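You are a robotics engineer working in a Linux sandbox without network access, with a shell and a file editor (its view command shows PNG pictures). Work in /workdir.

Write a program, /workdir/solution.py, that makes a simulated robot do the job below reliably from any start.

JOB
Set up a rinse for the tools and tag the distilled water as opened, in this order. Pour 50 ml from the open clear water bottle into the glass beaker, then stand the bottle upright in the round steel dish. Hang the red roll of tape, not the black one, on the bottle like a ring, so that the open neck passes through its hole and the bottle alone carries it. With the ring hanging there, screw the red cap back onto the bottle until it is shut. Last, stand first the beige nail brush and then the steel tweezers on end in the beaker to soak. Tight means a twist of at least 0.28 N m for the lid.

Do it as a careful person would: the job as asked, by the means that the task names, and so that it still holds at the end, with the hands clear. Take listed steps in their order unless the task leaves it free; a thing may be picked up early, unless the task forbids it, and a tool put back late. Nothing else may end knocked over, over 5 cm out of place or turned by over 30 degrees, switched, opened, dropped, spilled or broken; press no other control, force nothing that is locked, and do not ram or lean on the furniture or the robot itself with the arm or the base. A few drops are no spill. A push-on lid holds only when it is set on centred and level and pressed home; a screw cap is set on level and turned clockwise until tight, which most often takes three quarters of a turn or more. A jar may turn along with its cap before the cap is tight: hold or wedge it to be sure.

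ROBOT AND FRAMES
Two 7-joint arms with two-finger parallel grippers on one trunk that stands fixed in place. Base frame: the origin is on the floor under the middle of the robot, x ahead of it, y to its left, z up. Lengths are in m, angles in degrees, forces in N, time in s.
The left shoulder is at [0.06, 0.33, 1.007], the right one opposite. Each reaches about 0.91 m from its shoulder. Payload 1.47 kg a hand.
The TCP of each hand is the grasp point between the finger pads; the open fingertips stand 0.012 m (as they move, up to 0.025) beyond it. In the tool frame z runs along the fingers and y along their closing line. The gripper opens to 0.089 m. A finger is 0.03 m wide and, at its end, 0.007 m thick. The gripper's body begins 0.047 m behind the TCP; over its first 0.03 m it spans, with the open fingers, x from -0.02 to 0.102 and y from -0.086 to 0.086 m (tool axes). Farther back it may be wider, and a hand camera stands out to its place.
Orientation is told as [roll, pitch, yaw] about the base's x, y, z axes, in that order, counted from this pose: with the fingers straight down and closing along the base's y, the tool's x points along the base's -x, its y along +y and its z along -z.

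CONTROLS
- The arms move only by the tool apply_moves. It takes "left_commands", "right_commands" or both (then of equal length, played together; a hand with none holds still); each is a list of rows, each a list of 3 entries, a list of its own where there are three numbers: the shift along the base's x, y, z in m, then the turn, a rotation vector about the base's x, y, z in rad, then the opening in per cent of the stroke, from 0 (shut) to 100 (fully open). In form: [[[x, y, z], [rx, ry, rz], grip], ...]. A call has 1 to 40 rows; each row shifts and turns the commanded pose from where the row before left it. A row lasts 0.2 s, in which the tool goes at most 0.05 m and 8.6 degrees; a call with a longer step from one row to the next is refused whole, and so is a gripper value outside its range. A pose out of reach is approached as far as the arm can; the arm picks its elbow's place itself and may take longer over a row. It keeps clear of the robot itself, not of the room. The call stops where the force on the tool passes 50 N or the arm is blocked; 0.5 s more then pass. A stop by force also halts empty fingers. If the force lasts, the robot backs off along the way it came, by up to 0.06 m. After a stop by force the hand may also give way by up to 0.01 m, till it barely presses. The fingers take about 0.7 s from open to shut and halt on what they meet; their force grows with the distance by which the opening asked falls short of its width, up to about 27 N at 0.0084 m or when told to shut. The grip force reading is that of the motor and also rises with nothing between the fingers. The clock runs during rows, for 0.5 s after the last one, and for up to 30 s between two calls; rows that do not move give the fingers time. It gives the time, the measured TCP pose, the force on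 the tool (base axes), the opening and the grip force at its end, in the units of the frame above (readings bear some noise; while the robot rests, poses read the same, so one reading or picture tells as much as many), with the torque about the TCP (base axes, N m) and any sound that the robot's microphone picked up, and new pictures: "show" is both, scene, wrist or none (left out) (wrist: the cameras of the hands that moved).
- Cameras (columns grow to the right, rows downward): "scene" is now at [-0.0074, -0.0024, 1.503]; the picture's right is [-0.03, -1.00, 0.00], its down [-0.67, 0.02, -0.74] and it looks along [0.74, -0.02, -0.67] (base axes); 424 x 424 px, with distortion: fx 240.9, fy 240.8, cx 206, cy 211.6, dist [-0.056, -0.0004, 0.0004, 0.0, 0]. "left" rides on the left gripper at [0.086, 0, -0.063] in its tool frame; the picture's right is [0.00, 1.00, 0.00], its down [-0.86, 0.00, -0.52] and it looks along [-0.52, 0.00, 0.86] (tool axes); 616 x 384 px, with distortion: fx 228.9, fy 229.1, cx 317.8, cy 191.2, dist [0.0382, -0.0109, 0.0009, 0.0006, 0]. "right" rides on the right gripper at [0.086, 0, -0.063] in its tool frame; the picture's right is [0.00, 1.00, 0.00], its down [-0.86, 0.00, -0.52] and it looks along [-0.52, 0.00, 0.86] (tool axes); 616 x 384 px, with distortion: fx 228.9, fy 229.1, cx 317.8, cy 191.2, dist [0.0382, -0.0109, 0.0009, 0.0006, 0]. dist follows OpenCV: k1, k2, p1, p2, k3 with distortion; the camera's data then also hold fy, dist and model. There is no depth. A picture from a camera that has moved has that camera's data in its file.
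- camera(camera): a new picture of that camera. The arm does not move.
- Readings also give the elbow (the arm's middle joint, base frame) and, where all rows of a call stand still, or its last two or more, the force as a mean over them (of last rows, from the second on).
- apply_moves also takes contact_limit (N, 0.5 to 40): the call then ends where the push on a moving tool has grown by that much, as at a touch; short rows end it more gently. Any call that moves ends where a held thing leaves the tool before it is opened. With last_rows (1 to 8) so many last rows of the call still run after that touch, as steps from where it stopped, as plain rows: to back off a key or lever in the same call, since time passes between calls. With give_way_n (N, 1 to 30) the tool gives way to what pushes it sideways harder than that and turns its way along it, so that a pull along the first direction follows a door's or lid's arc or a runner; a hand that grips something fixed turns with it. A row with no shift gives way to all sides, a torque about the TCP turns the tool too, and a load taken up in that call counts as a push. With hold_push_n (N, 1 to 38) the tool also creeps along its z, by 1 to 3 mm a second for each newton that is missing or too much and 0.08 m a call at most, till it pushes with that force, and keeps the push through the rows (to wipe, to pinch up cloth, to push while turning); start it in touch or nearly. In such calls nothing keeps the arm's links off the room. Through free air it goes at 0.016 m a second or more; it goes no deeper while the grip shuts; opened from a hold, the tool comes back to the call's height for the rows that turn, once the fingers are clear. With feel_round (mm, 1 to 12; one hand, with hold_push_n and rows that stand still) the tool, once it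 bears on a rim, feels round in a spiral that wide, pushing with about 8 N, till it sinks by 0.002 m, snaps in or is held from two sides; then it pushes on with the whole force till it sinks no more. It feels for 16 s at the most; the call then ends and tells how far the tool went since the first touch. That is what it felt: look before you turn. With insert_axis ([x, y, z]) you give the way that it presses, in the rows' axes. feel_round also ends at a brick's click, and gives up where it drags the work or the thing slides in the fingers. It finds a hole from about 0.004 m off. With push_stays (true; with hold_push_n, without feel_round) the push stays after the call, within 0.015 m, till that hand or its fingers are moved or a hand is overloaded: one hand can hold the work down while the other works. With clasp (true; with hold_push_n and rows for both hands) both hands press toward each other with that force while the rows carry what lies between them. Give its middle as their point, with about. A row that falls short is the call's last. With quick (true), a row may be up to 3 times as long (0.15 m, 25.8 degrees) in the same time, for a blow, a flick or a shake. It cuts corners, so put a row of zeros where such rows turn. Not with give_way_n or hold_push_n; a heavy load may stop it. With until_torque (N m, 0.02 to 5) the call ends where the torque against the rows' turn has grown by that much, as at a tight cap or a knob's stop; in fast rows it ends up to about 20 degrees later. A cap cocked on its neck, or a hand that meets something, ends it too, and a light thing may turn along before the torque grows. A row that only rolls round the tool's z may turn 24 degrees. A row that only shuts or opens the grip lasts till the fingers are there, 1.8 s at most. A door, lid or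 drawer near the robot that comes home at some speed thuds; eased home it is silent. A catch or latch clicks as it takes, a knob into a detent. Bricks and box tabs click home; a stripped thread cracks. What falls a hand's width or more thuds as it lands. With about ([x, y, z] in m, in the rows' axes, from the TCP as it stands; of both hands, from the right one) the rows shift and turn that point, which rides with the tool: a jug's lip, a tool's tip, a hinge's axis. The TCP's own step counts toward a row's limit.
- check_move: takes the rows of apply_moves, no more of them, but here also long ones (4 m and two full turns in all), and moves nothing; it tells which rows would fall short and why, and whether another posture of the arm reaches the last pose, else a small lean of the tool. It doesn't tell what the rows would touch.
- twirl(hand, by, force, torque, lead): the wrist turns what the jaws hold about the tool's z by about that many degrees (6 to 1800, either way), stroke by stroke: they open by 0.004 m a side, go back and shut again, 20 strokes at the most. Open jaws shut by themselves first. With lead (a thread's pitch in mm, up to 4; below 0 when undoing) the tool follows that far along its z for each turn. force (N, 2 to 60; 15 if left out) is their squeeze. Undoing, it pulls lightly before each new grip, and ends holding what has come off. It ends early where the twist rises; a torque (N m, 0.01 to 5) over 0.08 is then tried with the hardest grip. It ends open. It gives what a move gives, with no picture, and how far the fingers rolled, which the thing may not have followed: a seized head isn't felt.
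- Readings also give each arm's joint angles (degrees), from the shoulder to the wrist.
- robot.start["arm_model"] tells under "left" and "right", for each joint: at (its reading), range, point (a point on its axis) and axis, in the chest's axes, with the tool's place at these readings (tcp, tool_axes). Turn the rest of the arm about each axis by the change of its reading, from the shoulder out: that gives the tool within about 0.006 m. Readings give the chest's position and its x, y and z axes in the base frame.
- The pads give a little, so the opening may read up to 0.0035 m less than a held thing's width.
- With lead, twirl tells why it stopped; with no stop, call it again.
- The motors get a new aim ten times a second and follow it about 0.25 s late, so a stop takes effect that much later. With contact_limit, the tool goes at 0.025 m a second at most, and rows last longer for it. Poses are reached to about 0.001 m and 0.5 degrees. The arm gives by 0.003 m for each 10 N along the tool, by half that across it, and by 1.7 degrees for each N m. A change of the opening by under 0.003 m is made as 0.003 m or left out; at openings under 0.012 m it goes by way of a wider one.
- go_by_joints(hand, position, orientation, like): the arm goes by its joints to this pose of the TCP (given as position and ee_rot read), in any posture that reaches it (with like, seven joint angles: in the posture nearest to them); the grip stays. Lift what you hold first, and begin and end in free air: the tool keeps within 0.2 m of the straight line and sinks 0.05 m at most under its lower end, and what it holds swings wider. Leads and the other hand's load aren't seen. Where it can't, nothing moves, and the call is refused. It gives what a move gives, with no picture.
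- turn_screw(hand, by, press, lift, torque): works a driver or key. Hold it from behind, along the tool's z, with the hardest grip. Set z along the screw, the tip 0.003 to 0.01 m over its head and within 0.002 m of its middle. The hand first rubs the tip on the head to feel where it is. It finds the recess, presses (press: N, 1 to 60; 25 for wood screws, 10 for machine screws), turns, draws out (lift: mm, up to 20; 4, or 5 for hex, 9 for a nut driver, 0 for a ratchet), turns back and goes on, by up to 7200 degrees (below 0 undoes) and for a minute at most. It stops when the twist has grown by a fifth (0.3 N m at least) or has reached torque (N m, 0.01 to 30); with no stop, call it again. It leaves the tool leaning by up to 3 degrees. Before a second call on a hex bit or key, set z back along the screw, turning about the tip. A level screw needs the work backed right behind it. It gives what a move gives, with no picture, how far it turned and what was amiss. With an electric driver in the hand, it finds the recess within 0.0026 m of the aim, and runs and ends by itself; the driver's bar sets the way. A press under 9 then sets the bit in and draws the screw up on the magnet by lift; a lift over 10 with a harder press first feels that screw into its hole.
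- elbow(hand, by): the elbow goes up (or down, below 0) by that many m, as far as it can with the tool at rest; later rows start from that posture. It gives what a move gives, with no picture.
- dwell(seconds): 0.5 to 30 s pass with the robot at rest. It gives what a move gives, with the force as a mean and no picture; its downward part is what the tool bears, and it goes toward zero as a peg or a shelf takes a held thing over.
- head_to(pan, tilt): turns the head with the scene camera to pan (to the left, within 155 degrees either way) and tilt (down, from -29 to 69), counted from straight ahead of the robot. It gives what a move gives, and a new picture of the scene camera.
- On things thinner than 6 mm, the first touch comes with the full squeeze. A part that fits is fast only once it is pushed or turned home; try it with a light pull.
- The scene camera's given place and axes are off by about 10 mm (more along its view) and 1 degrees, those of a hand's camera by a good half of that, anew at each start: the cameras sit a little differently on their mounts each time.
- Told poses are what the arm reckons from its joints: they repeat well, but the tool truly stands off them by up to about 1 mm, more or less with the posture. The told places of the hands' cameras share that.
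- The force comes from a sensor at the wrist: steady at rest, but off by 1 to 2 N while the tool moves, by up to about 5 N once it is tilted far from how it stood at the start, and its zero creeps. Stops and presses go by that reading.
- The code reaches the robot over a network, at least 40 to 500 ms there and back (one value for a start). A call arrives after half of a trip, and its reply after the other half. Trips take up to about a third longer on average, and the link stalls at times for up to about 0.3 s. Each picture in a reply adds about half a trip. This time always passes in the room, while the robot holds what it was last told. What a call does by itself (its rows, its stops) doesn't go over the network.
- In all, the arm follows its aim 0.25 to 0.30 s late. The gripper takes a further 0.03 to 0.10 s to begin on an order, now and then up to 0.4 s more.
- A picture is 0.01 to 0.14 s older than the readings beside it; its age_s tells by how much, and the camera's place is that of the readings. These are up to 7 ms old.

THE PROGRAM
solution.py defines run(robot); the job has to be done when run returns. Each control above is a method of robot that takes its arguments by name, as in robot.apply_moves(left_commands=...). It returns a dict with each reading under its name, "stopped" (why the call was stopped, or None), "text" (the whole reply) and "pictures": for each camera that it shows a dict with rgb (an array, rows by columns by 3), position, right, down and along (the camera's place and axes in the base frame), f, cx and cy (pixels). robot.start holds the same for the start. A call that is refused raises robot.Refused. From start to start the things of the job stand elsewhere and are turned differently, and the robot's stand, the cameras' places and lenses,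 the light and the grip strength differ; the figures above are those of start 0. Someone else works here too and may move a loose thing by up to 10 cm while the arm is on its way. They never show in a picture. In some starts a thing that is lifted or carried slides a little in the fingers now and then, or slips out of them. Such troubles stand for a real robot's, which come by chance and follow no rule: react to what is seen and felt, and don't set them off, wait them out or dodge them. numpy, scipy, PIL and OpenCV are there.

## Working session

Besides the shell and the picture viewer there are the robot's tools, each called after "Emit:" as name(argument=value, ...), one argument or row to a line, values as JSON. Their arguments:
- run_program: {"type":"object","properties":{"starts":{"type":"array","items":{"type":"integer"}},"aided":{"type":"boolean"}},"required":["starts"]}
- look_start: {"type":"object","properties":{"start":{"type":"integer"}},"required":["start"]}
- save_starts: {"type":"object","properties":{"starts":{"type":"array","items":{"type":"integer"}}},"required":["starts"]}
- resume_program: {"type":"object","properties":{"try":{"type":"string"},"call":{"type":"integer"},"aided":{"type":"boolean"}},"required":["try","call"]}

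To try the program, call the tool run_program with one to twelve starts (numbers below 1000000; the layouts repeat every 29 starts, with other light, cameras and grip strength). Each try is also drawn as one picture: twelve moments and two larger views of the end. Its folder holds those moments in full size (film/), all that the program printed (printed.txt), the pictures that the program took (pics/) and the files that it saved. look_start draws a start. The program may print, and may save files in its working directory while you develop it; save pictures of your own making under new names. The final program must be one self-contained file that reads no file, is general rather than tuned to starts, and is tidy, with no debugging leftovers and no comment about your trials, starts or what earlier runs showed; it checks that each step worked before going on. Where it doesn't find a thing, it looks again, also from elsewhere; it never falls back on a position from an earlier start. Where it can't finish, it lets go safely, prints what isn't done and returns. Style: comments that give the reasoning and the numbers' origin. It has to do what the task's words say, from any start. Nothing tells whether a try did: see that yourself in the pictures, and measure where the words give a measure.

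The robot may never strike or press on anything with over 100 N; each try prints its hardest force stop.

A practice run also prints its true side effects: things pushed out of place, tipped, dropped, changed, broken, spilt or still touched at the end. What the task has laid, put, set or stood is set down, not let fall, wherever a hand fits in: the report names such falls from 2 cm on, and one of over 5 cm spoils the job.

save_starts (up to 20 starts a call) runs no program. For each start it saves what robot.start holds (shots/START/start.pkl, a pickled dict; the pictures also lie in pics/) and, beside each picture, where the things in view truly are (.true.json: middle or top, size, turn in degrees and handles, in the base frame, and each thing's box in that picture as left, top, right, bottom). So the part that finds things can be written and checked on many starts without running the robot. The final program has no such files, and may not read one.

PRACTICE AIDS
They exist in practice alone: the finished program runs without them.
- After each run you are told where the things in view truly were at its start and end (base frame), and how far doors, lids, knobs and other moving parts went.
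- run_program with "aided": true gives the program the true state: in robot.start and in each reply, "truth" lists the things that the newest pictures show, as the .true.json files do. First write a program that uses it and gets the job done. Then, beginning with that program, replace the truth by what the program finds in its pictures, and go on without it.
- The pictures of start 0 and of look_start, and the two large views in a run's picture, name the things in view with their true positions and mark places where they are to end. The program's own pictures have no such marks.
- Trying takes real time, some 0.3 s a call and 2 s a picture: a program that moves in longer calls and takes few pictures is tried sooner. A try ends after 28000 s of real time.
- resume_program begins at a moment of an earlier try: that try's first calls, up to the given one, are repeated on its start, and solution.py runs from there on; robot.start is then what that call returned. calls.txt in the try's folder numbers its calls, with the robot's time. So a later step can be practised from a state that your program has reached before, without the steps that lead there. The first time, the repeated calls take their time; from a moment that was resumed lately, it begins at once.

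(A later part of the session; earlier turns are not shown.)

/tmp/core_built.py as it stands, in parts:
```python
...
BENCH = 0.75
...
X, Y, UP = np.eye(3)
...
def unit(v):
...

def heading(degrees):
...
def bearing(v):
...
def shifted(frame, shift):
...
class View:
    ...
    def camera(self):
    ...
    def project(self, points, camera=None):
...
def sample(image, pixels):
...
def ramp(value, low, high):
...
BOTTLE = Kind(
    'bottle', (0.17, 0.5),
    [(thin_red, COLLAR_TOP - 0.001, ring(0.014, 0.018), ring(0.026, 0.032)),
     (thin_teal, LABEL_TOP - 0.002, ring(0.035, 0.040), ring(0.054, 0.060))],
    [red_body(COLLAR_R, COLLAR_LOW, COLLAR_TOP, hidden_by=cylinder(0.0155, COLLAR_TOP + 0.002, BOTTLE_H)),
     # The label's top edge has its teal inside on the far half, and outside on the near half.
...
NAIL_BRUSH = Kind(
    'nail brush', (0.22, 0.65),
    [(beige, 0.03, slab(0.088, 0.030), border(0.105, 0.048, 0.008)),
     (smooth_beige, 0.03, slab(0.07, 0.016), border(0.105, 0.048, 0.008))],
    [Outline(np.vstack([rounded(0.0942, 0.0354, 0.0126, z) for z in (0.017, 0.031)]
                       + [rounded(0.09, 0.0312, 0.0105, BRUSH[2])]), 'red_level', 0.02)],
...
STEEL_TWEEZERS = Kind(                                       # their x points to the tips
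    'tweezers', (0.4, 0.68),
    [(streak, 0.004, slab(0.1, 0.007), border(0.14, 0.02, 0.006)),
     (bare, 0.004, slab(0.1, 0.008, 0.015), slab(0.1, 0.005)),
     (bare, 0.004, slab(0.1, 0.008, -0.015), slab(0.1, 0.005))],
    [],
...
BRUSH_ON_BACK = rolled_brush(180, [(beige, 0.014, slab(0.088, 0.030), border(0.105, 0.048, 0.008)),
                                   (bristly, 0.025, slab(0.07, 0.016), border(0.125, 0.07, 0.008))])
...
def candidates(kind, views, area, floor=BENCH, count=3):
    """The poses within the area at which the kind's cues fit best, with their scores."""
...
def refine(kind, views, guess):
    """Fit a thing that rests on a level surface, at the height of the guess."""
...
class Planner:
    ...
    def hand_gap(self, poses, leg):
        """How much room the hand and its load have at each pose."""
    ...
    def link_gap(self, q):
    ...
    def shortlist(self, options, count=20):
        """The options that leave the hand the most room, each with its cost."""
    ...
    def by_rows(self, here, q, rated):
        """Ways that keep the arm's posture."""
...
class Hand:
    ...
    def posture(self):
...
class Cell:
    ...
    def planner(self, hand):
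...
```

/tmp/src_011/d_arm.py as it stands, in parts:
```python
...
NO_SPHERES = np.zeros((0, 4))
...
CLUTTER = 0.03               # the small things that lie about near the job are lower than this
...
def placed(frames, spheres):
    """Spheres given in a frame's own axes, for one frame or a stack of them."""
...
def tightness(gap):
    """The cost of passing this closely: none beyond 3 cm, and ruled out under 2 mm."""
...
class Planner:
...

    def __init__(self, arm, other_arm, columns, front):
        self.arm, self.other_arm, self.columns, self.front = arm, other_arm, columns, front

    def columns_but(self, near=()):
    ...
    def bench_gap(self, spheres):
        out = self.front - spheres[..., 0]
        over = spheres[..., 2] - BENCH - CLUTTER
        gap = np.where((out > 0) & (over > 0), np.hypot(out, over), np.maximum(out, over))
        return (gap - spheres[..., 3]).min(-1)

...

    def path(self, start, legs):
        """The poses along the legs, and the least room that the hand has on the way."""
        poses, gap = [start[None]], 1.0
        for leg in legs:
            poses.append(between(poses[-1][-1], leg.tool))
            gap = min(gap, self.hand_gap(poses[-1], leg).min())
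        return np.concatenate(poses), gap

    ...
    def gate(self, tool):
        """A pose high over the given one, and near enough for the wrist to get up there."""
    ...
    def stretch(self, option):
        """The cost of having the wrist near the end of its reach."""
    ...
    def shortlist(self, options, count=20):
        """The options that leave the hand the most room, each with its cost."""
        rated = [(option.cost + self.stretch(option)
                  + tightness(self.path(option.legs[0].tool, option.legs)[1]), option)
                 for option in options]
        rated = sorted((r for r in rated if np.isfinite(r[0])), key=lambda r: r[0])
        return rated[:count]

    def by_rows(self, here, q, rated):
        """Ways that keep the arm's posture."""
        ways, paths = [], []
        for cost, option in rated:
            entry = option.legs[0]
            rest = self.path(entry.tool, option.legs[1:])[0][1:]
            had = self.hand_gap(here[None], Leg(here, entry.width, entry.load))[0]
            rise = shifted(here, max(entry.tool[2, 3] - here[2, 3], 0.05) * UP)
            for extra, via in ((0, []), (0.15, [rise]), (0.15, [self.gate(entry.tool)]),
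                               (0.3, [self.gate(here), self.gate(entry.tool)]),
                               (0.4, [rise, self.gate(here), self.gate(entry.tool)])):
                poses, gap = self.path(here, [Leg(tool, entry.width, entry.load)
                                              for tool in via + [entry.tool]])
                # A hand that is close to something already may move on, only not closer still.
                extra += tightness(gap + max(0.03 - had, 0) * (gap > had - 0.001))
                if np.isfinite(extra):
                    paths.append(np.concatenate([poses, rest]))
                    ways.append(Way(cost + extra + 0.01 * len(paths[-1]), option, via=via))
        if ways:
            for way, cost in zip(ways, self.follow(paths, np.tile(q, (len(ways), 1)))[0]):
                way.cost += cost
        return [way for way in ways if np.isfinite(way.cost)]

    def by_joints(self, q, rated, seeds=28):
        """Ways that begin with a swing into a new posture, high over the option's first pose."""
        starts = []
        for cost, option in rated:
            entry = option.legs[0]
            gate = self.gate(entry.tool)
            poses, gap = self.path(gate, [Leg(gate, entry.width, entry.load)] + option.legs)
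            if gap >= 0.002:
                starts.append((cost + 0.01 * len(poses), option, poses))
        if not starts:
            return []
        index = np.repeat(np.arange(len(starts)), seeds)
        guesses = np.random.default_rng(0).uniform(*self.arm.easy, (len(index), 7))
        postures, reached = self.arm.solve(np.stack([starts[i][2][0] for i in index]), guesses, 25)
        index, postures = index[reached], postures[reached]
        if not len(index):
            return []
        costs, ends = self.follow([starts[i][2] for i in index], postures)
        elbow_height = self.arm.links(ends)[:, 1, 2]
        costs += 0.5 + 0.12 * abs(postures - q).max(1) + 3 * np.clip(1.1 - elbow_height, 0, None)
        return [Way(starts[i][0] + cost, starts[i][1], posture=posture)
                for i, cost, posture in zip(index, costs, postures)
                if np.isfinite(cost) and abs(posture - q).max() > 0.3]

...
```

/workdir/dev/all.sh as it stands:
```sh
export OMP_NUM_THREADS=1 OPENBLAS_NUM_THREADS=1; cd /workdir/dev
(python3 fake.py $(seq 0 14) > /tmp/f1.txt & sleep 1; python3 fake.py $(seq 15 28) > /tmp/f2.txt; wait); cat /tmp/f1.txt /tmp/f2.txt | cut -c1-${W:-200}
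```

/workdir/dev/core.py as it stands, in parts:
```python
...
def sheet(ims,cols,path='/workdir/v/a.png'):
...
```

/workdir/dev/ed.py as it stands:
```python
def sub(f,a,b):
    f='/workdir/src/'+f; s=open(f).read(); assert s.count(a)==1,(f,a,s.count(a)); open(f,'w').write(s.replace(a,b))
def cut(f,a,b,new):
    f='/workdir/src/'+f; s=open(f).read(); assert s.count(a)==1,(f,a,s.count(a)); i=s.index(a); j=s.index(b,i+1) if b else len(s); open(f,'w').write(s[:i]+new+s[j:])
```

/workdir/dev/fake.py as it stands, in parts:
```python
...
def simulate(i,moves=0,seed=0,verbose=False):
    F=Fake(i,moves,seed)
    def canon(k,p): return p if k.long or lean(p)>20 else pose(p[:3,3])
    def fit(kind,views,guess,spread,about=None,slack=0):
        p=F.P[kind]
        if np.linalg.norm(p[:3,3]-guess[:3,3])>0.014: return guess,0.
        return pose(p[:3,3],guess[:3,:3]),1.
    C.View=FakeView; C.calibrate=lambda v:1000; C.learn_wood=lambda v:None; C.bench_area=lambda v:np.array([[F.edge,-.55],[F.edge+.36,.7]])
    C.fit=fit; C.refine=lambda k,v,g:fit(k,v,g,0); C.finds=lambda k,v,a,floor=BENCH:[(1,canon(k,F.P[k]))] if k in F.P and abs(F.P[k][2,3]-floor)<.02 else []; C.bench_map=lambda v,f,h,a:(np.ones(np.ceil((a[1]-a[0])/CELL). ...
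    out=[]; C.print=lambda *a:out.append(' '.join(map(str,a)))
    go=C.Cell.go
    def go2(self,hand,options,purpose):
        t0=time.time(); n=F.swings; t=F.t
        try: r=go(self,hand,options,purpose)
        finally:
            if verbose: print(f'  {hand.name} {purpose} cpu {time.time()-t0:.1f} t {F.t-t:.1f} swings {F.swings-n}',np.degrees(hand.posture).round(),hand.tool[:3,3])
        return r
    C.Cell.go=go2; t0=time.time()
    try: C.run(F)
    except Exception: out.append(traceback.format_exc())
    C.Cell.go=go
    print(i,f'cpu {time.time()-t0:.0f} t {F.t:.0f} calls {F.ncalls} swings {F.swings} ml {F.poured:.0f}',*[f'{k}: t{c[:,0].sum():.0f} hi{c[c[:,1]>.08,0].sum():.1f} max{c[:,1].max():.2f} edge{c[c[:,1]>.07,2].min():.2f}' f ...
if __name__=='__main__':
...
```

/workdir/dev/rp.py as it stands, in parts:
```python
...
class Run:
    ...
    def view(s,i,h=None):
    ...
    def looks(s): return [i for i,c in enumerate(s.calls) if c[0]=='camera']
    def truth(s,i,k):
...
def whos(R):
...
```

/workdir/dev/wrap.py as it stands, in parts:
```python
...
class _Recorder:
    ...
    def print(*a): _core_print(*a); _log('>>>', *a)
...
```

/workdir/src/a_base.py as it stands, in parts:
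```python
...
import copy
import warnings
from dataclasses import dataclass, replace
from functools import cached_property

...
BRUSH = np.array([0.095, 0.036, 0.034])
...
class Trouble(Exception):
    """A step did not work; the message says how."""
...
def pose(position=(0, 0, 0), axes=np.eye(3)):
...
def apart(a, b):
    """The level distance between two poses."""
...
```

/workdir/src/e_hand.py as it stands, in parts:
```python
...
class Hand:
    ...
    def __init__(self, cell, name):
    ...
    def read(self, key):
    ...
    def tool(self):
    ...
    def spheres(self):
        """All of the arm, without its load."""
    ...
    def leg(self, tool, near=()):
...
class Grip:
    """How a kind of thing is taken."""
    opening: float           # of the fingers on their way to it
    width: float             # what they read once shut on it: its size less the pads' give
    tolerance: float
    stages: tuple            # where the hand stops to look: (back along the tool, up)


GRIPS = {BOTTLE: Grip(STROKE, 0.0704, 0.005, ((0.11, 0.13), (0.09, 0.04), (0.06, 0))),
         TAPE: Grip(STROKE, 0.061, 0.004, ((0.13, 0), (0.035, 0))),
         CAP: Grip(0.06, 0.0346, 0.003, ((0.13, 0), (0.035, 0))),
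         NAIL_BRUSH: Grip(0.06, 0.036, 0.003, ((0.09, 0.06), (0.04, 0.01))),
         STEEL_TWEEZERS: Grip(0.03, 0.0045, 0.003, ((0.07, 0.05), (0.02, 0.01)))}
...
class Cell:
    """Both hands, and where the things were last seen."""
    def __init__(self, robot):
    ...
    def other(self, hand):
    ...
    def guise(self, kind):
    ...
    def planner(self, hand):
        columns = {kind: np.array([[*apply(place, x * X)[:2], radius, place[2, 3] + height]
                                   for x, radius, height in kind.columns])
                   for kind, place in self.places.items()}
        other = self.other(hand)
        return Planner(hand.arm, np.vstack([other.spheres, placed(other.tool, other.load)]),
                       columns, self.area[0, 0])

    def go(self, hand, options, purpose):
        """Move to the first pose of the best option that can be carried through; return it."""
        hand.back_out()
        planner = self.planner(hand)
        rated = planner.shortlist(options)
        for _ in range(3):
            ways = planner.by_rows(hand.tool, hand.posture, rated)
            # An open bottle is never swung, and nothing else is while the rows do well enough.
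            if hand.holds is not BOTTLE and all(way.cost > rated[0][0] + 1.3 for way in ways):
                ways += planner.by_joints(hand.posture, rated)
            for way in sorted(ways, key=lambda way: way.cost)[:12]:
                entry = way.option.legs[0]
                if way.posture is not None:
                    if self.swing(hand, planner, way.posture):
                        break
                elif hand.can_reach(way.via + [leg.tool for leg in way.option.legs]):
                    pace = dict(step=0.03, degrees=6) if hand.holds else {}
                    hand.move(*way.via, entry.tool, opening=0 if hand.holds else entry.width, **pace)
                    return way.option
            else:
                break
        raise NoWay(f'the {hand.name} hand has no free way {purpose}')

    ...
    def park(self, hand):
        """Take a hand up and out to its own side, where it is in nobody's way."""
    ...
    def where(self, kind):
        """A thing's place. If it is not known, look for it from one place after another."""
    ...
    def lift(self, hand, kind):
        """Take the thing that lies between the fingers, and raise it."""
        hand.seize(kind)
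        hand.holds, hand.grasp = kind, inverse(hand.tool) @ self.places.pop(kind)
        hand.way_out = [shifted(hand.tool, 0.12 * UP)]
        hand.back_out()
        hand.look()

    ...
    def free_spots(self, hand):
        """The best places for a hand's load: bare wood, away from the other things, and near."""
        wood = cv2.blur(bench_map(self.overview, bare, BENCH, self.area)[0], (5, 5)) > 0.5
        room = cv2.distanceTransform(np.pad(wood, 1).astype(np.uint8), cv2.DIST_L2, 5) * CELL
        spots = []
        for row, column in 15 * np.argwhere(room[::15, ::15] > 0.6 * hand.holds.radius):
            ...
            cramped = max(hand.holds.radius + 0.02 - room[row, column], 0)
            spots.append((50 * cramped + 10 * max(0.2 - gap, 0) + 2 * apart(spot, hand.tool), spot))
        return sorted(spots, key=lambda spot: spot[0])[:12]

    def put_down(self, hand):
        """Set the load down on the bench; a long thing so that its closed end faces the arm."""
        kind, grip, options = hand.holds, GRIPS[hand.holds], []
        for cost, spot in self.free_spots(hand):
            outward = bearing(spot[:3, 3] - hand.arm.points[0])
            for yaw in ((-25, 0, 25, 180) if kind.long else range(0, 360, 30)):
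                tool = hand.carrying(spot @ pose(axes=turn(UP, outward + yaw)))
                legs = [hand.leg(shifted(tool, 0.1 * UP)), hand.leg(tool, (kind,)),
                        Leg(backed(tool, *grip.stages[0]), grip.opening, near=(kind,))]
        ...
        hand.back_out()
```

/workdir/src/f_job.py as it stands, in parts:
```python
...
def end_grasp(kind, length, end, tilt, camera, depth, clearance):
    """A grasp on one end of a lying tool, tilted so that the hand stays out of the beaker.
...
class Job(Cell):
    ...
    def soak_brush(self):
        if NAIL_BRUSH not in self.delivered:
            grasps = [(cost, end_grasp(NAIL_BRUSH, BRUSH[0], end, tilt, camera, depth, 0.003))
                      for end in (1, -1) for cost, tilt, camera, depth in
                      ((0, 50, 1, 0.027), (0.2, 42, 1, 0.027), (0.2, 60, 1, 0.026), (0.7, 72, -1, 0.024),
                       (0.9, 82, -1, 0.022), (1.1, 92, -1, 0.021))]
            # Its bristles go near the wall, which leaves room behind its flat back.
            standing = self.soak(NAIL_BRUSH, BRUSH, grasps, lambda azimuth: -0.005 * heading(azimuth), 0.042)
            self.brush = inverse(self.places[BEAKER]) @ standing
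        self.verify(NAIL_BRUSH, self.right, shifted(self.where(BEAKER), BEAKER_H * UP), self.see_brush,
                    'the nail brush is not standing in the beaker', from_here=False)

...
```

```bash
cd /workdir/dev; export OMP_NUM_THREADS=1 OPENBLAS_NUM_THREADS=1; cp -r ../src /tmp/src_before_peril; python3 - <<'E'
from ed import *
sub('d_arm.py','''    def __init__(self, arm, other_arm, columns, front):
        self.arm, self.other_arm, self.columns, self.front = arm, other_arm, columns, front
''','''    def __init__(self, arm, other_arm, columns, front, loose):
        self.arm, self.other_arm, self.columns, self.front = arm, other_arm, columns, front
        self.loose = loose       # the spheres of a load that could be picked up again after a fall
''')
sub('d_arm.py','''    def path(self, start, legs):
''','''    def load_height(self, poses):
        load = placed(poses, self.loose)
        return (load[..., 2] - load[..., 3]).min(-1) - BENCH

    def peril(self, poses):
        """The cost of carrying the load along the poses: by how far it would fall if it slipped.

        It bounces about as far as it has fallen, which near the front edge means the floor.
        """
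        if not len(self.loose):
            return 0.0
        height, ahead = self.load_height(poses), placed(poses, self.loose)[..., 0].mean(-1) - self.front
        return 0.3 * (height + BENCH * ramp(0.04 + height - ahead, 0, 0.2)).sum()

    def low_roads(self, here, tool):
        """Poses short of the tool's and turned like it, from which the load has yet to climb."""
        if not len(self.loose):
            return []
        climb = self.load_height(tool) - max(self.load_height(here), CLUTTER + 0.015)
        return [shifted(tool, climb * (0.7 * heading(bearing(here[:3, 3] - tool[:3, 3]) + aside) - UP))
                for aside in (-50, 0, 50) if climb > 0.04]

    def path(self, start, legs):
''')
sub('d_arm.py','''        rated = [(option.cost + self.stretch(option)
                  + tightness(self.path(option.legs[0].tool, option.legs)[1]), option)
                 for option in options]
''','''        rated = [(option.cost + self.stretch(option) + tightness(gap) + self.peril(poses), option)
                 for option in options for poses, gap in [self.path(option.legs[0].tool, option.legs)]]
''')
sub('d_arm.py','''                               (0.4, [rise, self.gate(here), self.gate(entry.tool)])):
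''','''                               (0.4, [rise, self.gate(here), self.gate(entry.tool)]),
                               *((0, [low]) for low in self.low_roads(here, entry.tool))):
''')
sub('d_arm.py','''                extra += tightness(gap + max(0.03 - had, 0) * (gap > had - 0.001))
''','''                extra += tightness(gap + max(0.03 - had, 0) * (gap > had - 0.001)) + self.peril(poses)
''')
sub('d_arm.py','''    def by_joints(self, q, rated, seeds=28):
''','''    def by_joints(self, here, q, rated, seeds=28):
''')
sub('d_arm.py','''                starts.append((cost + 0.01 * len(poses), option, poses))
''','''                peril = self.peril(self.path(here, [replace(entry, tool=tool) for tool in
                                                    (self.gate(here), gate, entry.tool)])[0])
                starts.append((cost + peril + 0.01 * len(poses), option, poses))
''')
sub('e_hand.py','''                       columns, self.area[0, 0])
''','''                       columns, self.area[0, 0], NO_SPHERES if hand.holds is BOTTLE else hand.load)
''')
sub('e_hand.py','planner.by_joints(hand.posture, rated)','planner.by_joints(hand.tool, hand.posture, rated)')
sub('e_hand.py','''        hand.way_out = [shifted(hand.tool, 0.12 * UP)]
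''','''        hand.way_out = [shifted(hand.tool, GRIPS[kind].lift * UP)]
''')
sub('e_hand.py','''    stages: tuple            # where the hand stops to look: (back along the tool, up)
''','''    stages: tuple            # where the hand stops to look: (back along the tool, up)
    lift: float = 0.055      # enough to clear the clutter
''')
sub('e_hand.py','((0.11, 0.13), (0.09, 0.04), (0.06, 0))),','((0.11, 0.13), (0.09, 0.04), (0.06, 0)), 0.12),')
E
sh all.sh
```

```text
0 cpu 8 t 275 calls 126 swings 0 ml 51 na: t10 hi2.4 max0.16 edge0.08 tw: t9 hi3.4 max0.11 edge0.09 [] ['done']
1 cpu 9 t 301 calls 139 swings 1 ml 49 na: t9 hi3.4 max0.11 edge0.06 tw: t20 hi10.2 max0.34 edge0.05 ['laid tweezers'] ['done']
2 cpu 7 t 274 calls 122 swings 0 ml 48 na: t11 hi2.8 max0.11 edge0.13 tw: t10 hi3.6 max0.11 edge0.12 [] ['done']
3 cpu 6 t 279 calls 127 swings 0 ml 52 na: t9 hi3.4 max0.11 edge0.21 tw: t9 hi3.0 max0.11 edge0.20 [] ['done']
4 cpu 6 t 283 calls 131 swings 4 ml 50 na: t9 hi3.6 max0.11 edge0.16 tw: t12 hi3.0 max0.11 edge0.12 [] ['done']
5 cpu 6 t 273 calls 124 swings 0 ml 50 na: t8 hi3.4 max0.11 edge0.07 tw: t9 hi6.4 max0.20 edge0.05 [] ['done']
6 cpu 6 t 283 calls 127 swings 0 ml 51 na: t10 hi6.4 max0.16 edge0.19 tw: t11 hi4.6 max0.11 edge0.13 [] ['done']
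7 cpu 8 t 281 calls 126 swings 1 ml 50 na: t11 hi2.4 max0.16 edge0.04 tw: t12 hi3.0 max0.11 edge0.05 [] ['done']
8 cpu 5 t 273 calls 124 swings 0 ml 47 na: t9 hi4.8 max0.16 edge0.13 tw: t9 hi3.4 max0.11 edge0.14 [] ['done']
9 cpu 7 t 275 calls 125 swings 0 ml 51 na: t9 hi4.8 max0.16 edge0.14 tw: t10 hi3.6 max0.11 edge0.13 [] ['done']
10 cpu 6 t 270 calls 122 swings 0 ml 49 na: t9 hi3.4 max0.11 edge0.20 tw: t8 hi3.4 max0.11 edge0.21 [] ['done']
11 cpu 5 t 272 calls 126 swings 0 ml 50 na: t8 hi3.4 max0.16 edge0.13 tw: t8 hi3.4 max0.11 edge0.05 [] ['done']
12 cpu 5 t 276 calls 124 swings 0 ml 49 na: t11 hi2.4 max0.16 edge0.14 tw: t11 hi4.6 max0.11 edge0.10 [] ['done']
13 cpu 7 t 273 calls 127 swings 0 ml 51 na: t9 hi3.4 max0.11 edge0.17 tw: t9 hi3.4 max0.11 edge0.14 [] ['done']
14 cpu 6 t 268 calls 122 swings 0 ml 47 na: t10 hi2.4 max0.16 edge0.02 tw: t8 hi3.8 max0.16 edge0.03 [] ['done']
15 cpu 7 t 286 calls 132 swings 0 ml 53 na: t11 hi2.4 max0.16 edge0.02 tw: t11 hi3.0 max0.11 edge-0.09 [] ['done']
16 cpu 7 t 276 calls 123 swings 0 ml 45 na: t10 hi5.8 max0.16 edge0.14 tw: t10 hi4.2 max0.11 edge0.09 [] ['done']
17 cpu 7 t 279 calls 129 swings 2 ml 51 na: t9 hi5.2 max0.16 edge0.17 tw: t8 hi3.2 max0.11 edge0.21 [] ['done']
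18 cpu 8 t 275 calls 126 swings 0 ml 53 na: t9 hi3.4 max0.11 edge0.23 tw: t9 hi3.4 max0.11 edge0.21 [] ['done']
19 cpu 8 t 279 calls 128 swings 2 ml 52 na: t8 hi3.4 max0.16 edge0.13 tw: t9 hi3.4 max0.11 edge0.14 [] ['done']
20 cpu 6 t 283 calls 131 swings 2 ml 51 na: t10 hi5.6 max0.16 edge0.10 tw: t14 hi11.5 max0.34 edge0.01 [] ['done']
21 cpu 6 t 281 calls 130 swings 1 ml 52 na: t9 hi3.6 max0.11 edge0.12 tw: t12 hi2.6 max0.11 edge0.18 [] ['done']
22 cpu 7 t 284 calls 131 swings 1 ml 53 na: t10 hi4.2 max0.11 edge0.11 tw: t11 hi8.4 max0.20 edge0.07 [] ['done']
23 cpu 6 t 275 calls 129 swings 1 ml 49 na: t8 hi3.0 max0.11 edge0.08 tw: t9 hi3.4 max0.11 edge0.05 [] ['done']
24 cpu 5 t 277 calls 128 swings 1 ml 50 na: t10 hi3.8 max0.11 edge0.12 tw: t9 hi3.6 max0.11 edge0.09 [] ['done']
25 cpu 8 t 291 calls 137 swings 7 ml 49 na: t9 hi3.4 max0.11 edge0.06 tw: t12 hi8.7 max0.34 edge0.04 [] ['done']
26 cpu 6 t 276 calls 125 swings 0 ml 51 na: t10 hi3.8 max0.11 edge0.18 tw: t9 hi3.6 max0.11 edge0.15 [] ['done']
27 cpu 6 t 281 calls 127 swings 0 ml 47 na: t8 hi3.4 max0.16 edge0.07 tw: t9 hi3.2 max0.11 edge0.18 [] ['done']
28 cpu 7 t 280 calls 129 swings 2 ml 47 na: t8 hi3.8 max0.16 edge0.07 tw: t9 hi3.4 max0.11 edge0.08 [] ['done']
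```

```bash
cd /workdir/dev; python3 - <<'E'
import json,collections,numpy as np
D=collections.defaultdict(list)
for i in range(29):
    T={}
    for c in ['scene','left','right']:
        for t in json.load(open(f'/workdir/shots/{i}/pics/000_{c}.true.json'))['things']: T[(t['name'],tuple(t.get('centre',t.get('top'))))]=t
    for (n,p),t in T.items(): D[n].append((*p,*(t.get('size') or [0,0,0])[:3]))
for n,v in D.items():
    try:
        v=np.array(v); print(n,len(v),v.min(0).round(3),v.max(0).round(3))
    except Exception as e: print(n,len(v),v[:2])
E
```

```text
distilled water bottle 29 [ 0.485 -0.106  0.871  0.076  0.076  0.243] [0.711 0.099 0.871 0.076 0.076 0.243]
lab beaker 29 [ 0.527 -0.374  0.797  0.075  0.071  0.095] [0.765 0.092 0.797 0.075 0.071 0.095]
parts dish 29 [0.568 0.17  0.764 0.094 0.094] [0.665 0.36  0.764 0.094 0.094]
insulating tape 29 [0.492 0.295 0.759 0.062 0.062 0.019] [0.753 0.626 0.759 0.062 0.062 0.019]
nail brush 29 [ 0.486 -0.51   0.767  0.095  0.036  0.034] [ 0.739 -0.067  0.767  0.095  0.036  0.034]
beaker 23 [ 0.54  -0.373  0.754  0.047  0.047] [ 0.765 -0.08   0.754  0.047  0.047]
tweezers 29 [ 0.483 -0.5    0.754  0.12   0.011  0.009] [ 0.699 -0.01   0.754  0.12   0.011  0.009]
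lid 11 [0.52  0.07  0.761 0.035 0.035 0.022] [0.57  0.17  0.761 0.035 0.035 0.022]
steel parts dish 1 [0.568 0.272 0.771 0.15  0.146 0.042] [0.568 0.272 0.771 0.15  0.146 0.042]
```

```bash
cd /workdir; python3 - <<'E'
import cv2,numpy as np
ims=[cv2.imread(f'/workdir/shots/{i}/pics/000_scene.png')[40:330] for i in (1,3,4,5,13,19,20,25)]
cv2.imwrite('v/a.png',np.vstack([np.hstack(ims[:4]),np.hstack(ims[4:])]))
E
```

```text
(no output)
```

View /workdir/v/a.png

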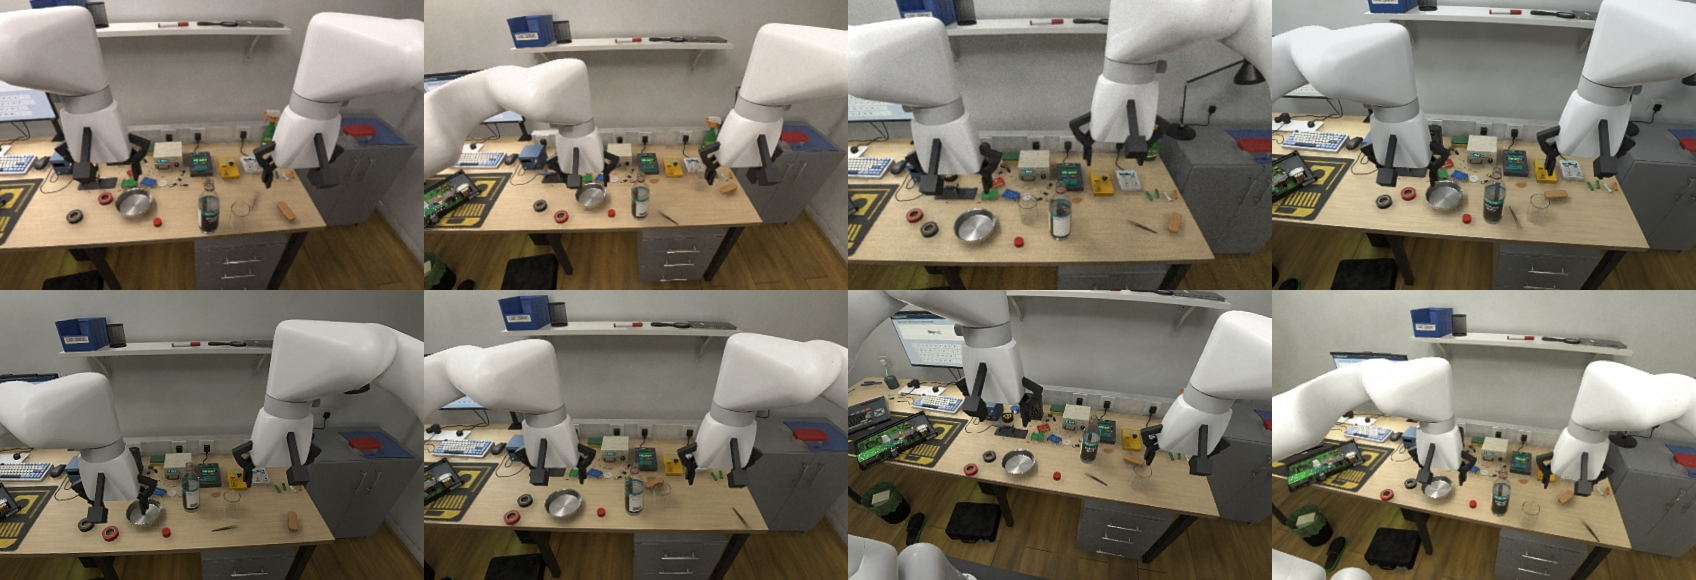

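```bash
cd /workdir/dev; export OMP_NUM_THREADS=1 OPENBLAS_NUM_THREADS=1; cat > t55.py <<'E'
from rp import *
R=Run('017_start219'); W=whos(R); ims=[]
for i in R.looks():
    t=R.truth(i,STEEL_TWEEZERS)
    if not t or t['tilt']<45 or t['centre'][2]>.76: continue
    v=R.view(i); c=np.array(t['centre'])
    if sample(v.clear,v.project(c[None]))[0,0]<.9: continue
    out=[]
    for sc,q in candidates(STEEL_TWEEZERS,[v],c[:2]+[[-.2],[.2]]):
        p,s=refine(STEEL_TWEEZERS,[v],q); out.append('%.2f %.2f e%.0f yaw%.0f'%(sc,s,np.linalg.norm(p[:2,3]-c[:2])*1000,bearing(p[:3,0])))
    e=v.camera[:3,3]-c; print(i,t['yaw'],t['tilt'],f'd{np.linalg.norm(e):.2f} el{np.degrees(np.arcsin(unit(e)[2])):.0f} |',' | '.join(out))
    u=v.project(c[None])[0]; r=v.lens[0,0]*.09/np.linalg.norm(e); s=300/(2*r); ims.append(cv2.warpAffine(v.rgb,np.array([[s,0,150-s*u[0]],[0,s,150-s*u[1]]]),(300,300),flags=cv2.INTER_CUBIC))
sheet(ims,4)
E
python3 t55.py
```

```text
27 -14.0 90 d0.34 el79 | 0.48 0.00 e178 yaw61 | 0.47 0.23 e3 yaw165 | 0.47 0.00 e84 yaw-160
34 -14.0 90 d0.20 el45 | 0.65 0.01 e26 yaw-13 | 0.57 0.29 e126 yaw111 | 0.54 0.00 e171 yaw80
```

View /workdir/v/a.png

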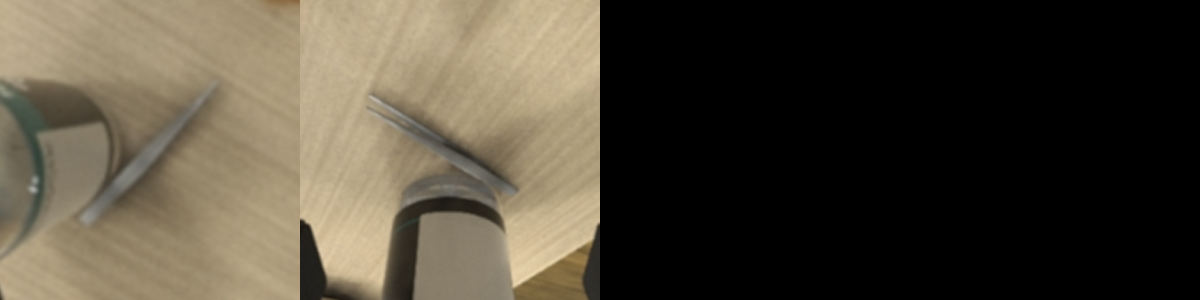

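```bash
cd /workdir/dev; export OMP_NUM_THREADS=1 OPENBLAS_NUM_THREADS=1; python3 - <<'E'
from ed import *
sub('d_arm.py','''    def __init__(self, arm, other_arm, columns, front, loose):
        self.arm, self.other_arm, self.columns, self.front = arm, other_arm, columns, front
''','''    def __init__(self, arm, other_arm, columns, corner, loose):
        self.arm, self.other_arm, self.columns = arm, other_arm, columns
        self.corner = corner     # where the bench's front edge meets its right one
''')
sub('d_arm.py','out = self.front - spheres[..., 0]','out = self.corner[0] - spheres[..., 0]')
sub('d_arm.py','''        It bounces about as far as it has fallen, which near the front edge means the floor.
''','''        It bounces about as far as it has fallen, which near an edge means the floor.
''')
sub('d_arm.py','''        height, ahead = self.load_height(poses), placed(poses, self.loose)[..., 0].mean(-1) - self.front
        return 0.3 * (height + BENCH * ramp(0.04 + height - ahead, 0, 0.2)).sum()
''','''        height = self.load_height(poses)
        inside = (placed(poses, self.loose)[..., :2].mean(-2) - self.corner).min(-1)
        return 0.3 * (height + BENCH * ramp(0.04 + height - inside, 0, 0.2)).sum()
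''')
sub('e_hand.py','columns, self.area[0, 0], NO','columns, self.area[0], NO')
sub('e_hand.py','''            spots.append((50 * cramped + 10 * max(0.2 - gap, 0) + 2 * apart(spot, hand.tool), spot))
''','''            far = max(apart(spot, pose(hand.arm.points[0])) - 0.55, 0)
            spots.append((50 * cramped + 10 * (max(0.2 - gap, 0) + far) + 2 * apart(spot, hand.tool), spot))
''')
sub('e_hand.py','''        kind, grip, options = hand.holds, GRIPS[hand.holds], []
        for cost, spot in self.free_spots(hand):
''','''        kind, grip, options = hand.holds, GRIPS[hand.holds], []
        with suppress(NoWay):
            self.park(self.other(hand))
        for cost, spot in self.free_spots(hand):
''')
sub('e_hand.py','legs = [hand.leg(shifted(tool, 0.1 * UP)), hand.leg(tool, (kind,)),','legs = [hand.leg(shifted(tool, grip.lift * UP)), hand.leg(tool, (kind,)),')
sub('a_base.py','import warnings\n','import warnings\nfrom contextlib import suppress\n')
sub('f_job.py','''        if NAIL_BRUSH not in self.delivered:
            grasps = [(cost, end_grasp(NAIL_BRUSH, BRUSH[0], end, tilt, camera, depth, 0.003))
                      for end in (1, -1) for cost, tilt, camera, depth in
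                      ((0, 50, 1, 0.027), (0.2, 42, 1, 0.027), (0.2, 60, 1, 0.026), (0.7, 72, -1, 0.024),
                       (0.9, 82, -1, 0.022), (1.1, 92, -1, 0.021))]
''','''        if NAIL_BRUSH not in self.delivered:
            if not self.right.holds:
                self.where(NAIL_BRUSH)
            ways = [(0.7, 72, -1, 0.024), (0.9, 82, -1, 0.022), (1.1, 92, -1, 0.021)]
            if self.guise(NAIL_BRUSH) is not BRUSH_ON_BACK:    # there, only steep fingers reach its wood
                ways += [(0, 50, 1, 0.027), (0.2, 42, 1, 0.027), (0.2, 60, 1, 0.026)]
            grasps = [(cost, end_grasp(NAIL_BRUSH, BRUSH[0], end, tilt, camera, depth, 0.003))
                      for end in (1, -1) for cost, tilt, camera, depth in ways]
''')
s=open('fake.py').read()
s=s.replace("""    C.Cell.go=go2; t0""","""    lift=C.Cell.lift; once=set()
    def lift2(self,hand,kind):
        lift(self,hand,kind)
        if kind not in once and kind.name[:3] in os.environ.get('P',''): once.add(kind); self.put_down(hand); raise Trouble('x')
    C.Cell.lift=lift2
    C.Cell.go=go2; t0""").replace("    C.Cell.go=go\n","    C.Cell.go=go; C.Cell.lift=lift\n").replace("if not o.startswith('poured')","if not o.startswith('poured') and not o.endswith(': x')")
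s=s.replace("""*[f'{k}: t""","""*[] if os.environ.get('P') else [f'{k}: t""")
open('fake.py','w').write(s)
E
P=bot,red,cap,nai,twe W=330 sh all.sh | sed 's/laid //g'
```

```text
0 cpu 11 t 378 calls 182 swings 2 ml 50 ['bottle', 'red tape', 'cap', 'nail brush', 'tweezers'] ['done']
1 cpu 10 t 376 calls 181 swings 0 ml 51 ['bottle', 'red tape', 'cap', 'nail brush', 'tweezers'] ['done']
2 cpu 9 t 381 calls 181 swings 0 ml 51 ['bottle', 'red tape', 'cap', 'nail brush', 'tweezers'] ['done']
3 cpu 11 t 374 calls 177 swings 0 ml 47 ['bottle', 'red tape', 'cap', 'nail brush', 'tweezers'] ['done']
4 cpu 13 t 385 calls 185 swings 5 ml 44 ['bottle', 'red tape', 'cap', 'nail brush', 'tweezers'] ['done']
5 cpu 13 t 385 calls 181 swings 1 ml 51 ['bottle', 'red tape', 'cap', 'nail brush', 'tweezers'] ['done']
6 cpu 10 t 377 calls 184 swings 0 ml 53 ['bottle', 'red tape', 'cap', 'nail brush', 'tweezers'] ['stand the tweezers in the beaker: the right hand did not get there: out of reach', 'done']
7 cpu 14 t 392 calls 193 swings 6 ml 50 ['bottle', 'red tape', 'cap', 'nail brush', 'tweezers'] ['done']
8 cpu 10 t 377 calls 184 swings 0 ml 51 ['bottle', 'red tape', 'cap', 'nail brush', 'tweezers'] ['done']
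9 cpu 10 t 379 calls 182 swings 2 ml 51 ['bottle', 'red tape', 'cap', 'nail brush', 'tweezers'] ['done']
10 cpu 13 t 377 calls 180 swings 0 ml 48 ['bottle', 'red tape', 'cap', 'nail brush', 'tweezers'] ['done']
11 cpu 12 t 376 calls 177 swings 0 ml 44 ['bottle', 'red tape', 'cap', 'nail brush', 'tweezers'] ['done']
12 cpu 11 t 378 calls 185 swings 2 ml 50 ['bottle', 'red tape', 'cap', 'nail brush', 'tweezers'] ['done']
13 cpu 8 t 373 calls 181 swings 0 ml 50 ['bottle', 'red tape', 'cap', 'nail brush', 'tweezers'] ['done']
14 cpu 10 t 380 calls 181 swings 0 ml 52 ['bottle', 'red tape', 'cap', 'nail brush', 'tweezers'] ['done']
15 cpu 10 t 372 calls 182 swings 0 ml 50 ['bottle', 'red tape', 'cap', 'nail brush', 'tweezers'] ['done']
16 cpu 33 t 366 calls 177 swings 0 ml 50 ['bottle', 'red tape', 'cap', 'nail brush', 'tweezers'] ['stand the tweezers in the beaker: the right hand has no free way to look', 'stand the tweezers in the beaker: the right hand has no free way to look', 'stand the tweezers in the beaker: the right hand has n
17 cpu 12 t 380 calls 184 swings 2 ml 51 ['bottle', 'red tape', 'cap', 'nail brush', 'tweezers'] ['done']
18 cpu 9 t 379 calls 182 swings 0 ml 49 ['bottle', 'red tape', 'cap', 'nail brush', 'tweezers'] ['done']
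19 cpu 12 t 387 calls 188 swings 4 ml 51 ['bottle', 'red tape', 'cap', 'nail brush', 'tweezers'] ['done']
20 cpu 11 t 373 calls 182 swings 0 ml 49 ['bottle', 'red tape', 'cap', 'nail brush', 'tweezers'] ['done']
21 cpu 10 t 376 calls 185 swings 2 ml 51 ['bottle', 'red tape', 'cap', 'nail brush', 'tweezers'] ['done']
22 cpu 11 t 378 calls 186 swings 1 ml 51 ['bottle', 'red tape', 'cap', 'nail brush', 'tweezers'] ['done']
23 cpu 13 t 384 calls 192 swings 3 ml 49 ['bottle', 'red tape', 'cap', 'nail brush', 'tweezers'] ['done']
24 cpu 10 t 366 calls 180 swings 1 ml 49 ['bottle', 'red tape', 'cap', 'nail brush', 'tweezers'] ['done']
25 cpu 10 t 376 calls 182 swings 4 ml 47 ['bottle', 'red tape', 'cap', 'nail brush', 'tweezers'] ['done']
26 cpu 12 t 374 calls 178 swings 0 ml 48 ['bottle', 'red tape', 'cap', 'nail brush', 'tweezers'] ['done']
27 cpu 10 t 385 calls 180 swings 0 ml 49 ['bottle', 'red tape', 'cap', 'nail brush', 'tweezers'] ['done']
28 cpu 9 t 377 calls 187 swings 2 ml 52 ['bottle', 'red tape', 'cap', 'nail brush', 'tweezers'] ['done']
```

```bash
cd /workdir/dev; export OMP_NUM_THREADS=1 OPENBLAS_NUM_THREADS=1; P=bot,red,cap,nai,twe python3 fake.py 16 | tail -22 | cut -c1-160 | head -12;  P=bot,red,cap,nai,twe python3 fake.py 6 | tail -8 | cut -c1-160
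```

```text
  right to put the nail brush down cpu 0.4 t 1.9 swings 0 [  48.   33.  -70.  132.  104.   44. -110.] [ 0.57 -0.47  0.84]
  right to the nail brush cpu 0.2 t 1.3 swings 0 [  75.   24. -101.  135.   68.   43.  -83.] [ 0.53 -0.48  0.92]
  right to the beaker cpu 0.3 t 5.9 swings 0 [ 37.  28. -64. 107.  88.  83.  63.] [ 0.66 -0.32  1.01]
  right to look cpu 0.3 t 4.1 swings 0 [ 76.  50. -80. 103.  45.  50.  15.] [ 0.67 -0.24  0.95]
  right to the tweezers cpu 0.1 t 2.7 swings 0 [ 80.  48. -92. 120.  52.  72.  57.] [ 0.53 -0.31  0.9 ]
  right to put the tweezers down cpu 0.3 t 3.5 swings 0 [ 52.  61. -84. 116.  65.  73. 111.] [ 0.54 -0.47  0.83]
  right to the tweezers cpu 0.1 t 0.9 swings 0 [ 54.  57. -92. 113.  59.  79. 113.] [ 0.54 -0.47  0.9 ]
  right to the beaker cpu 0.9 t 6.5 swings 0 [ 68.  95. -94.  58.   7.  70.  90.] [ 0.73 -0.12  0.98]
  right to look cpu 2.0 t 0.0 swings 0 [ 92. 101. -87. 102.  11.  50.  91.] [ 0.64 -0.2   0.93]
  right to look cpu 1.4 t 0.0 swings 0 [ 92. 101. -87. 102.  11.  50.  91.] [ 0.64 -0.2   0.93]
  right to look cpu 1.4 t 0.0 swings 0 [ 92. 101. -87. 102.  11.  50.  91.] [ 0.64 -0.2   0.93]
  right to look cpu 1.6 t 0.0 swings 0 [ 92. 101. -87. 102.  11.  50.  91.] [ 0.64 -0.2   0.93]
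  right to look cpu 0.2 t 3.9 swings 0 [ 73.  61. -84.  92.  55.  60.  16.] [ 0.7  -0.2   0.95]
  right to the tweezers cpu 0.1 t 3.1 swings 0 [ 59.  59. -88. 104.  60.  81.  64.] [ 0.59 -0.37  0.9 ]
  right to put the tweezers down cpu 0.2 t 2.9 swings 0 [ 57.  67. -88. 117.  70.  79. 108.] [ 0.54 -0.44  0.83]
  right to the tweezers cpu 0.1 t 0.9 swings 0 [ 58.  63. -95. 114.  64.  84. 110.] [ 0.54 -0.44  0.9 ]
  right to the beaker cpu 0.7 t 4.9 swings 0 [ 87.  96. -92.  79.   7.  89.  89.] [ 0.57 -0.14  0.98]
  right to look cpu 0.2 t 2.7 swings 0 [ 59.  54. -66.  74.  26.  68.  62.] [ 0.71 -0.19  0.95]
  right to its side cpu 0.1 t 2.7 swings 0 [ 107.   22. -126.  116.   16.   53.    7.] [ 0.56 -0.44  1.1 ]
6 cpu 8 t 377 calls 184 swings 0 ml 53 ['laid bottle', 'laid red tape', 'laid cap', 'laid nail brush', 'laid tweezers'] ['stand the tweezers in the beaker: the 
```

```bash
cd /workdir/dev; export OMP_NUM_THREADS=1 OPENBLAS_NUM_THREADS=1; cat > t56.py <<'E'
import fake,os
from fake import *
go=C.Cell.go
def go3(self,hand,options,purpose):
    try: return go(self,hand,options,purpose)
    except NoWay:
        p=self.planner(hand); rated=p.shortlist(options); print(purpose,len(rated),'had',p.hand_gap(hand.tool[None],hand.leg(hand.tool)),'link',p.link_gap(hand.posture[None]),np.degrees(hand.posture),np.degrees(hand.arm.high),np.degrees(hand.arm.low)); print(hand.tool)
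        print(len(p.by_rows(hand.tool,hand.posture,rated)),len(p.by_joints(hand.tool,hand.posture,rated))); print({k.name:v[:3,3] for k,v in self.places.items()}); os._exit(0)
C.Cell.go=go3
simulate(int(sys.argv[1]))
E
P=bot,red,cap,nai,twe python3 -u t56.py 16
```

```text
to look 20 had [0.07] link [-0.01] [ 91.91 100.86 -86.74 101.93  10.52  49.58  91.18] [172. 115. 172. 162. 172. 150. 172.] [-172. -113. -172.   28. -172.  -92. -172.]
[[ 0.   -0.87  0.5   0.64]
 [-0.   -0.5  -0.87 -0.2 ]
 [ 1.   -0.   -0.    0.93]
 [ 0.    0.    0.    1.  ]]
0 281
{'beaker': array([ 0.69, -0.26,  0.75]), 'dish': array([0.67, 0.22, 0.75]), 'bottle': array([0.66, 0.22, 0.76])}
```

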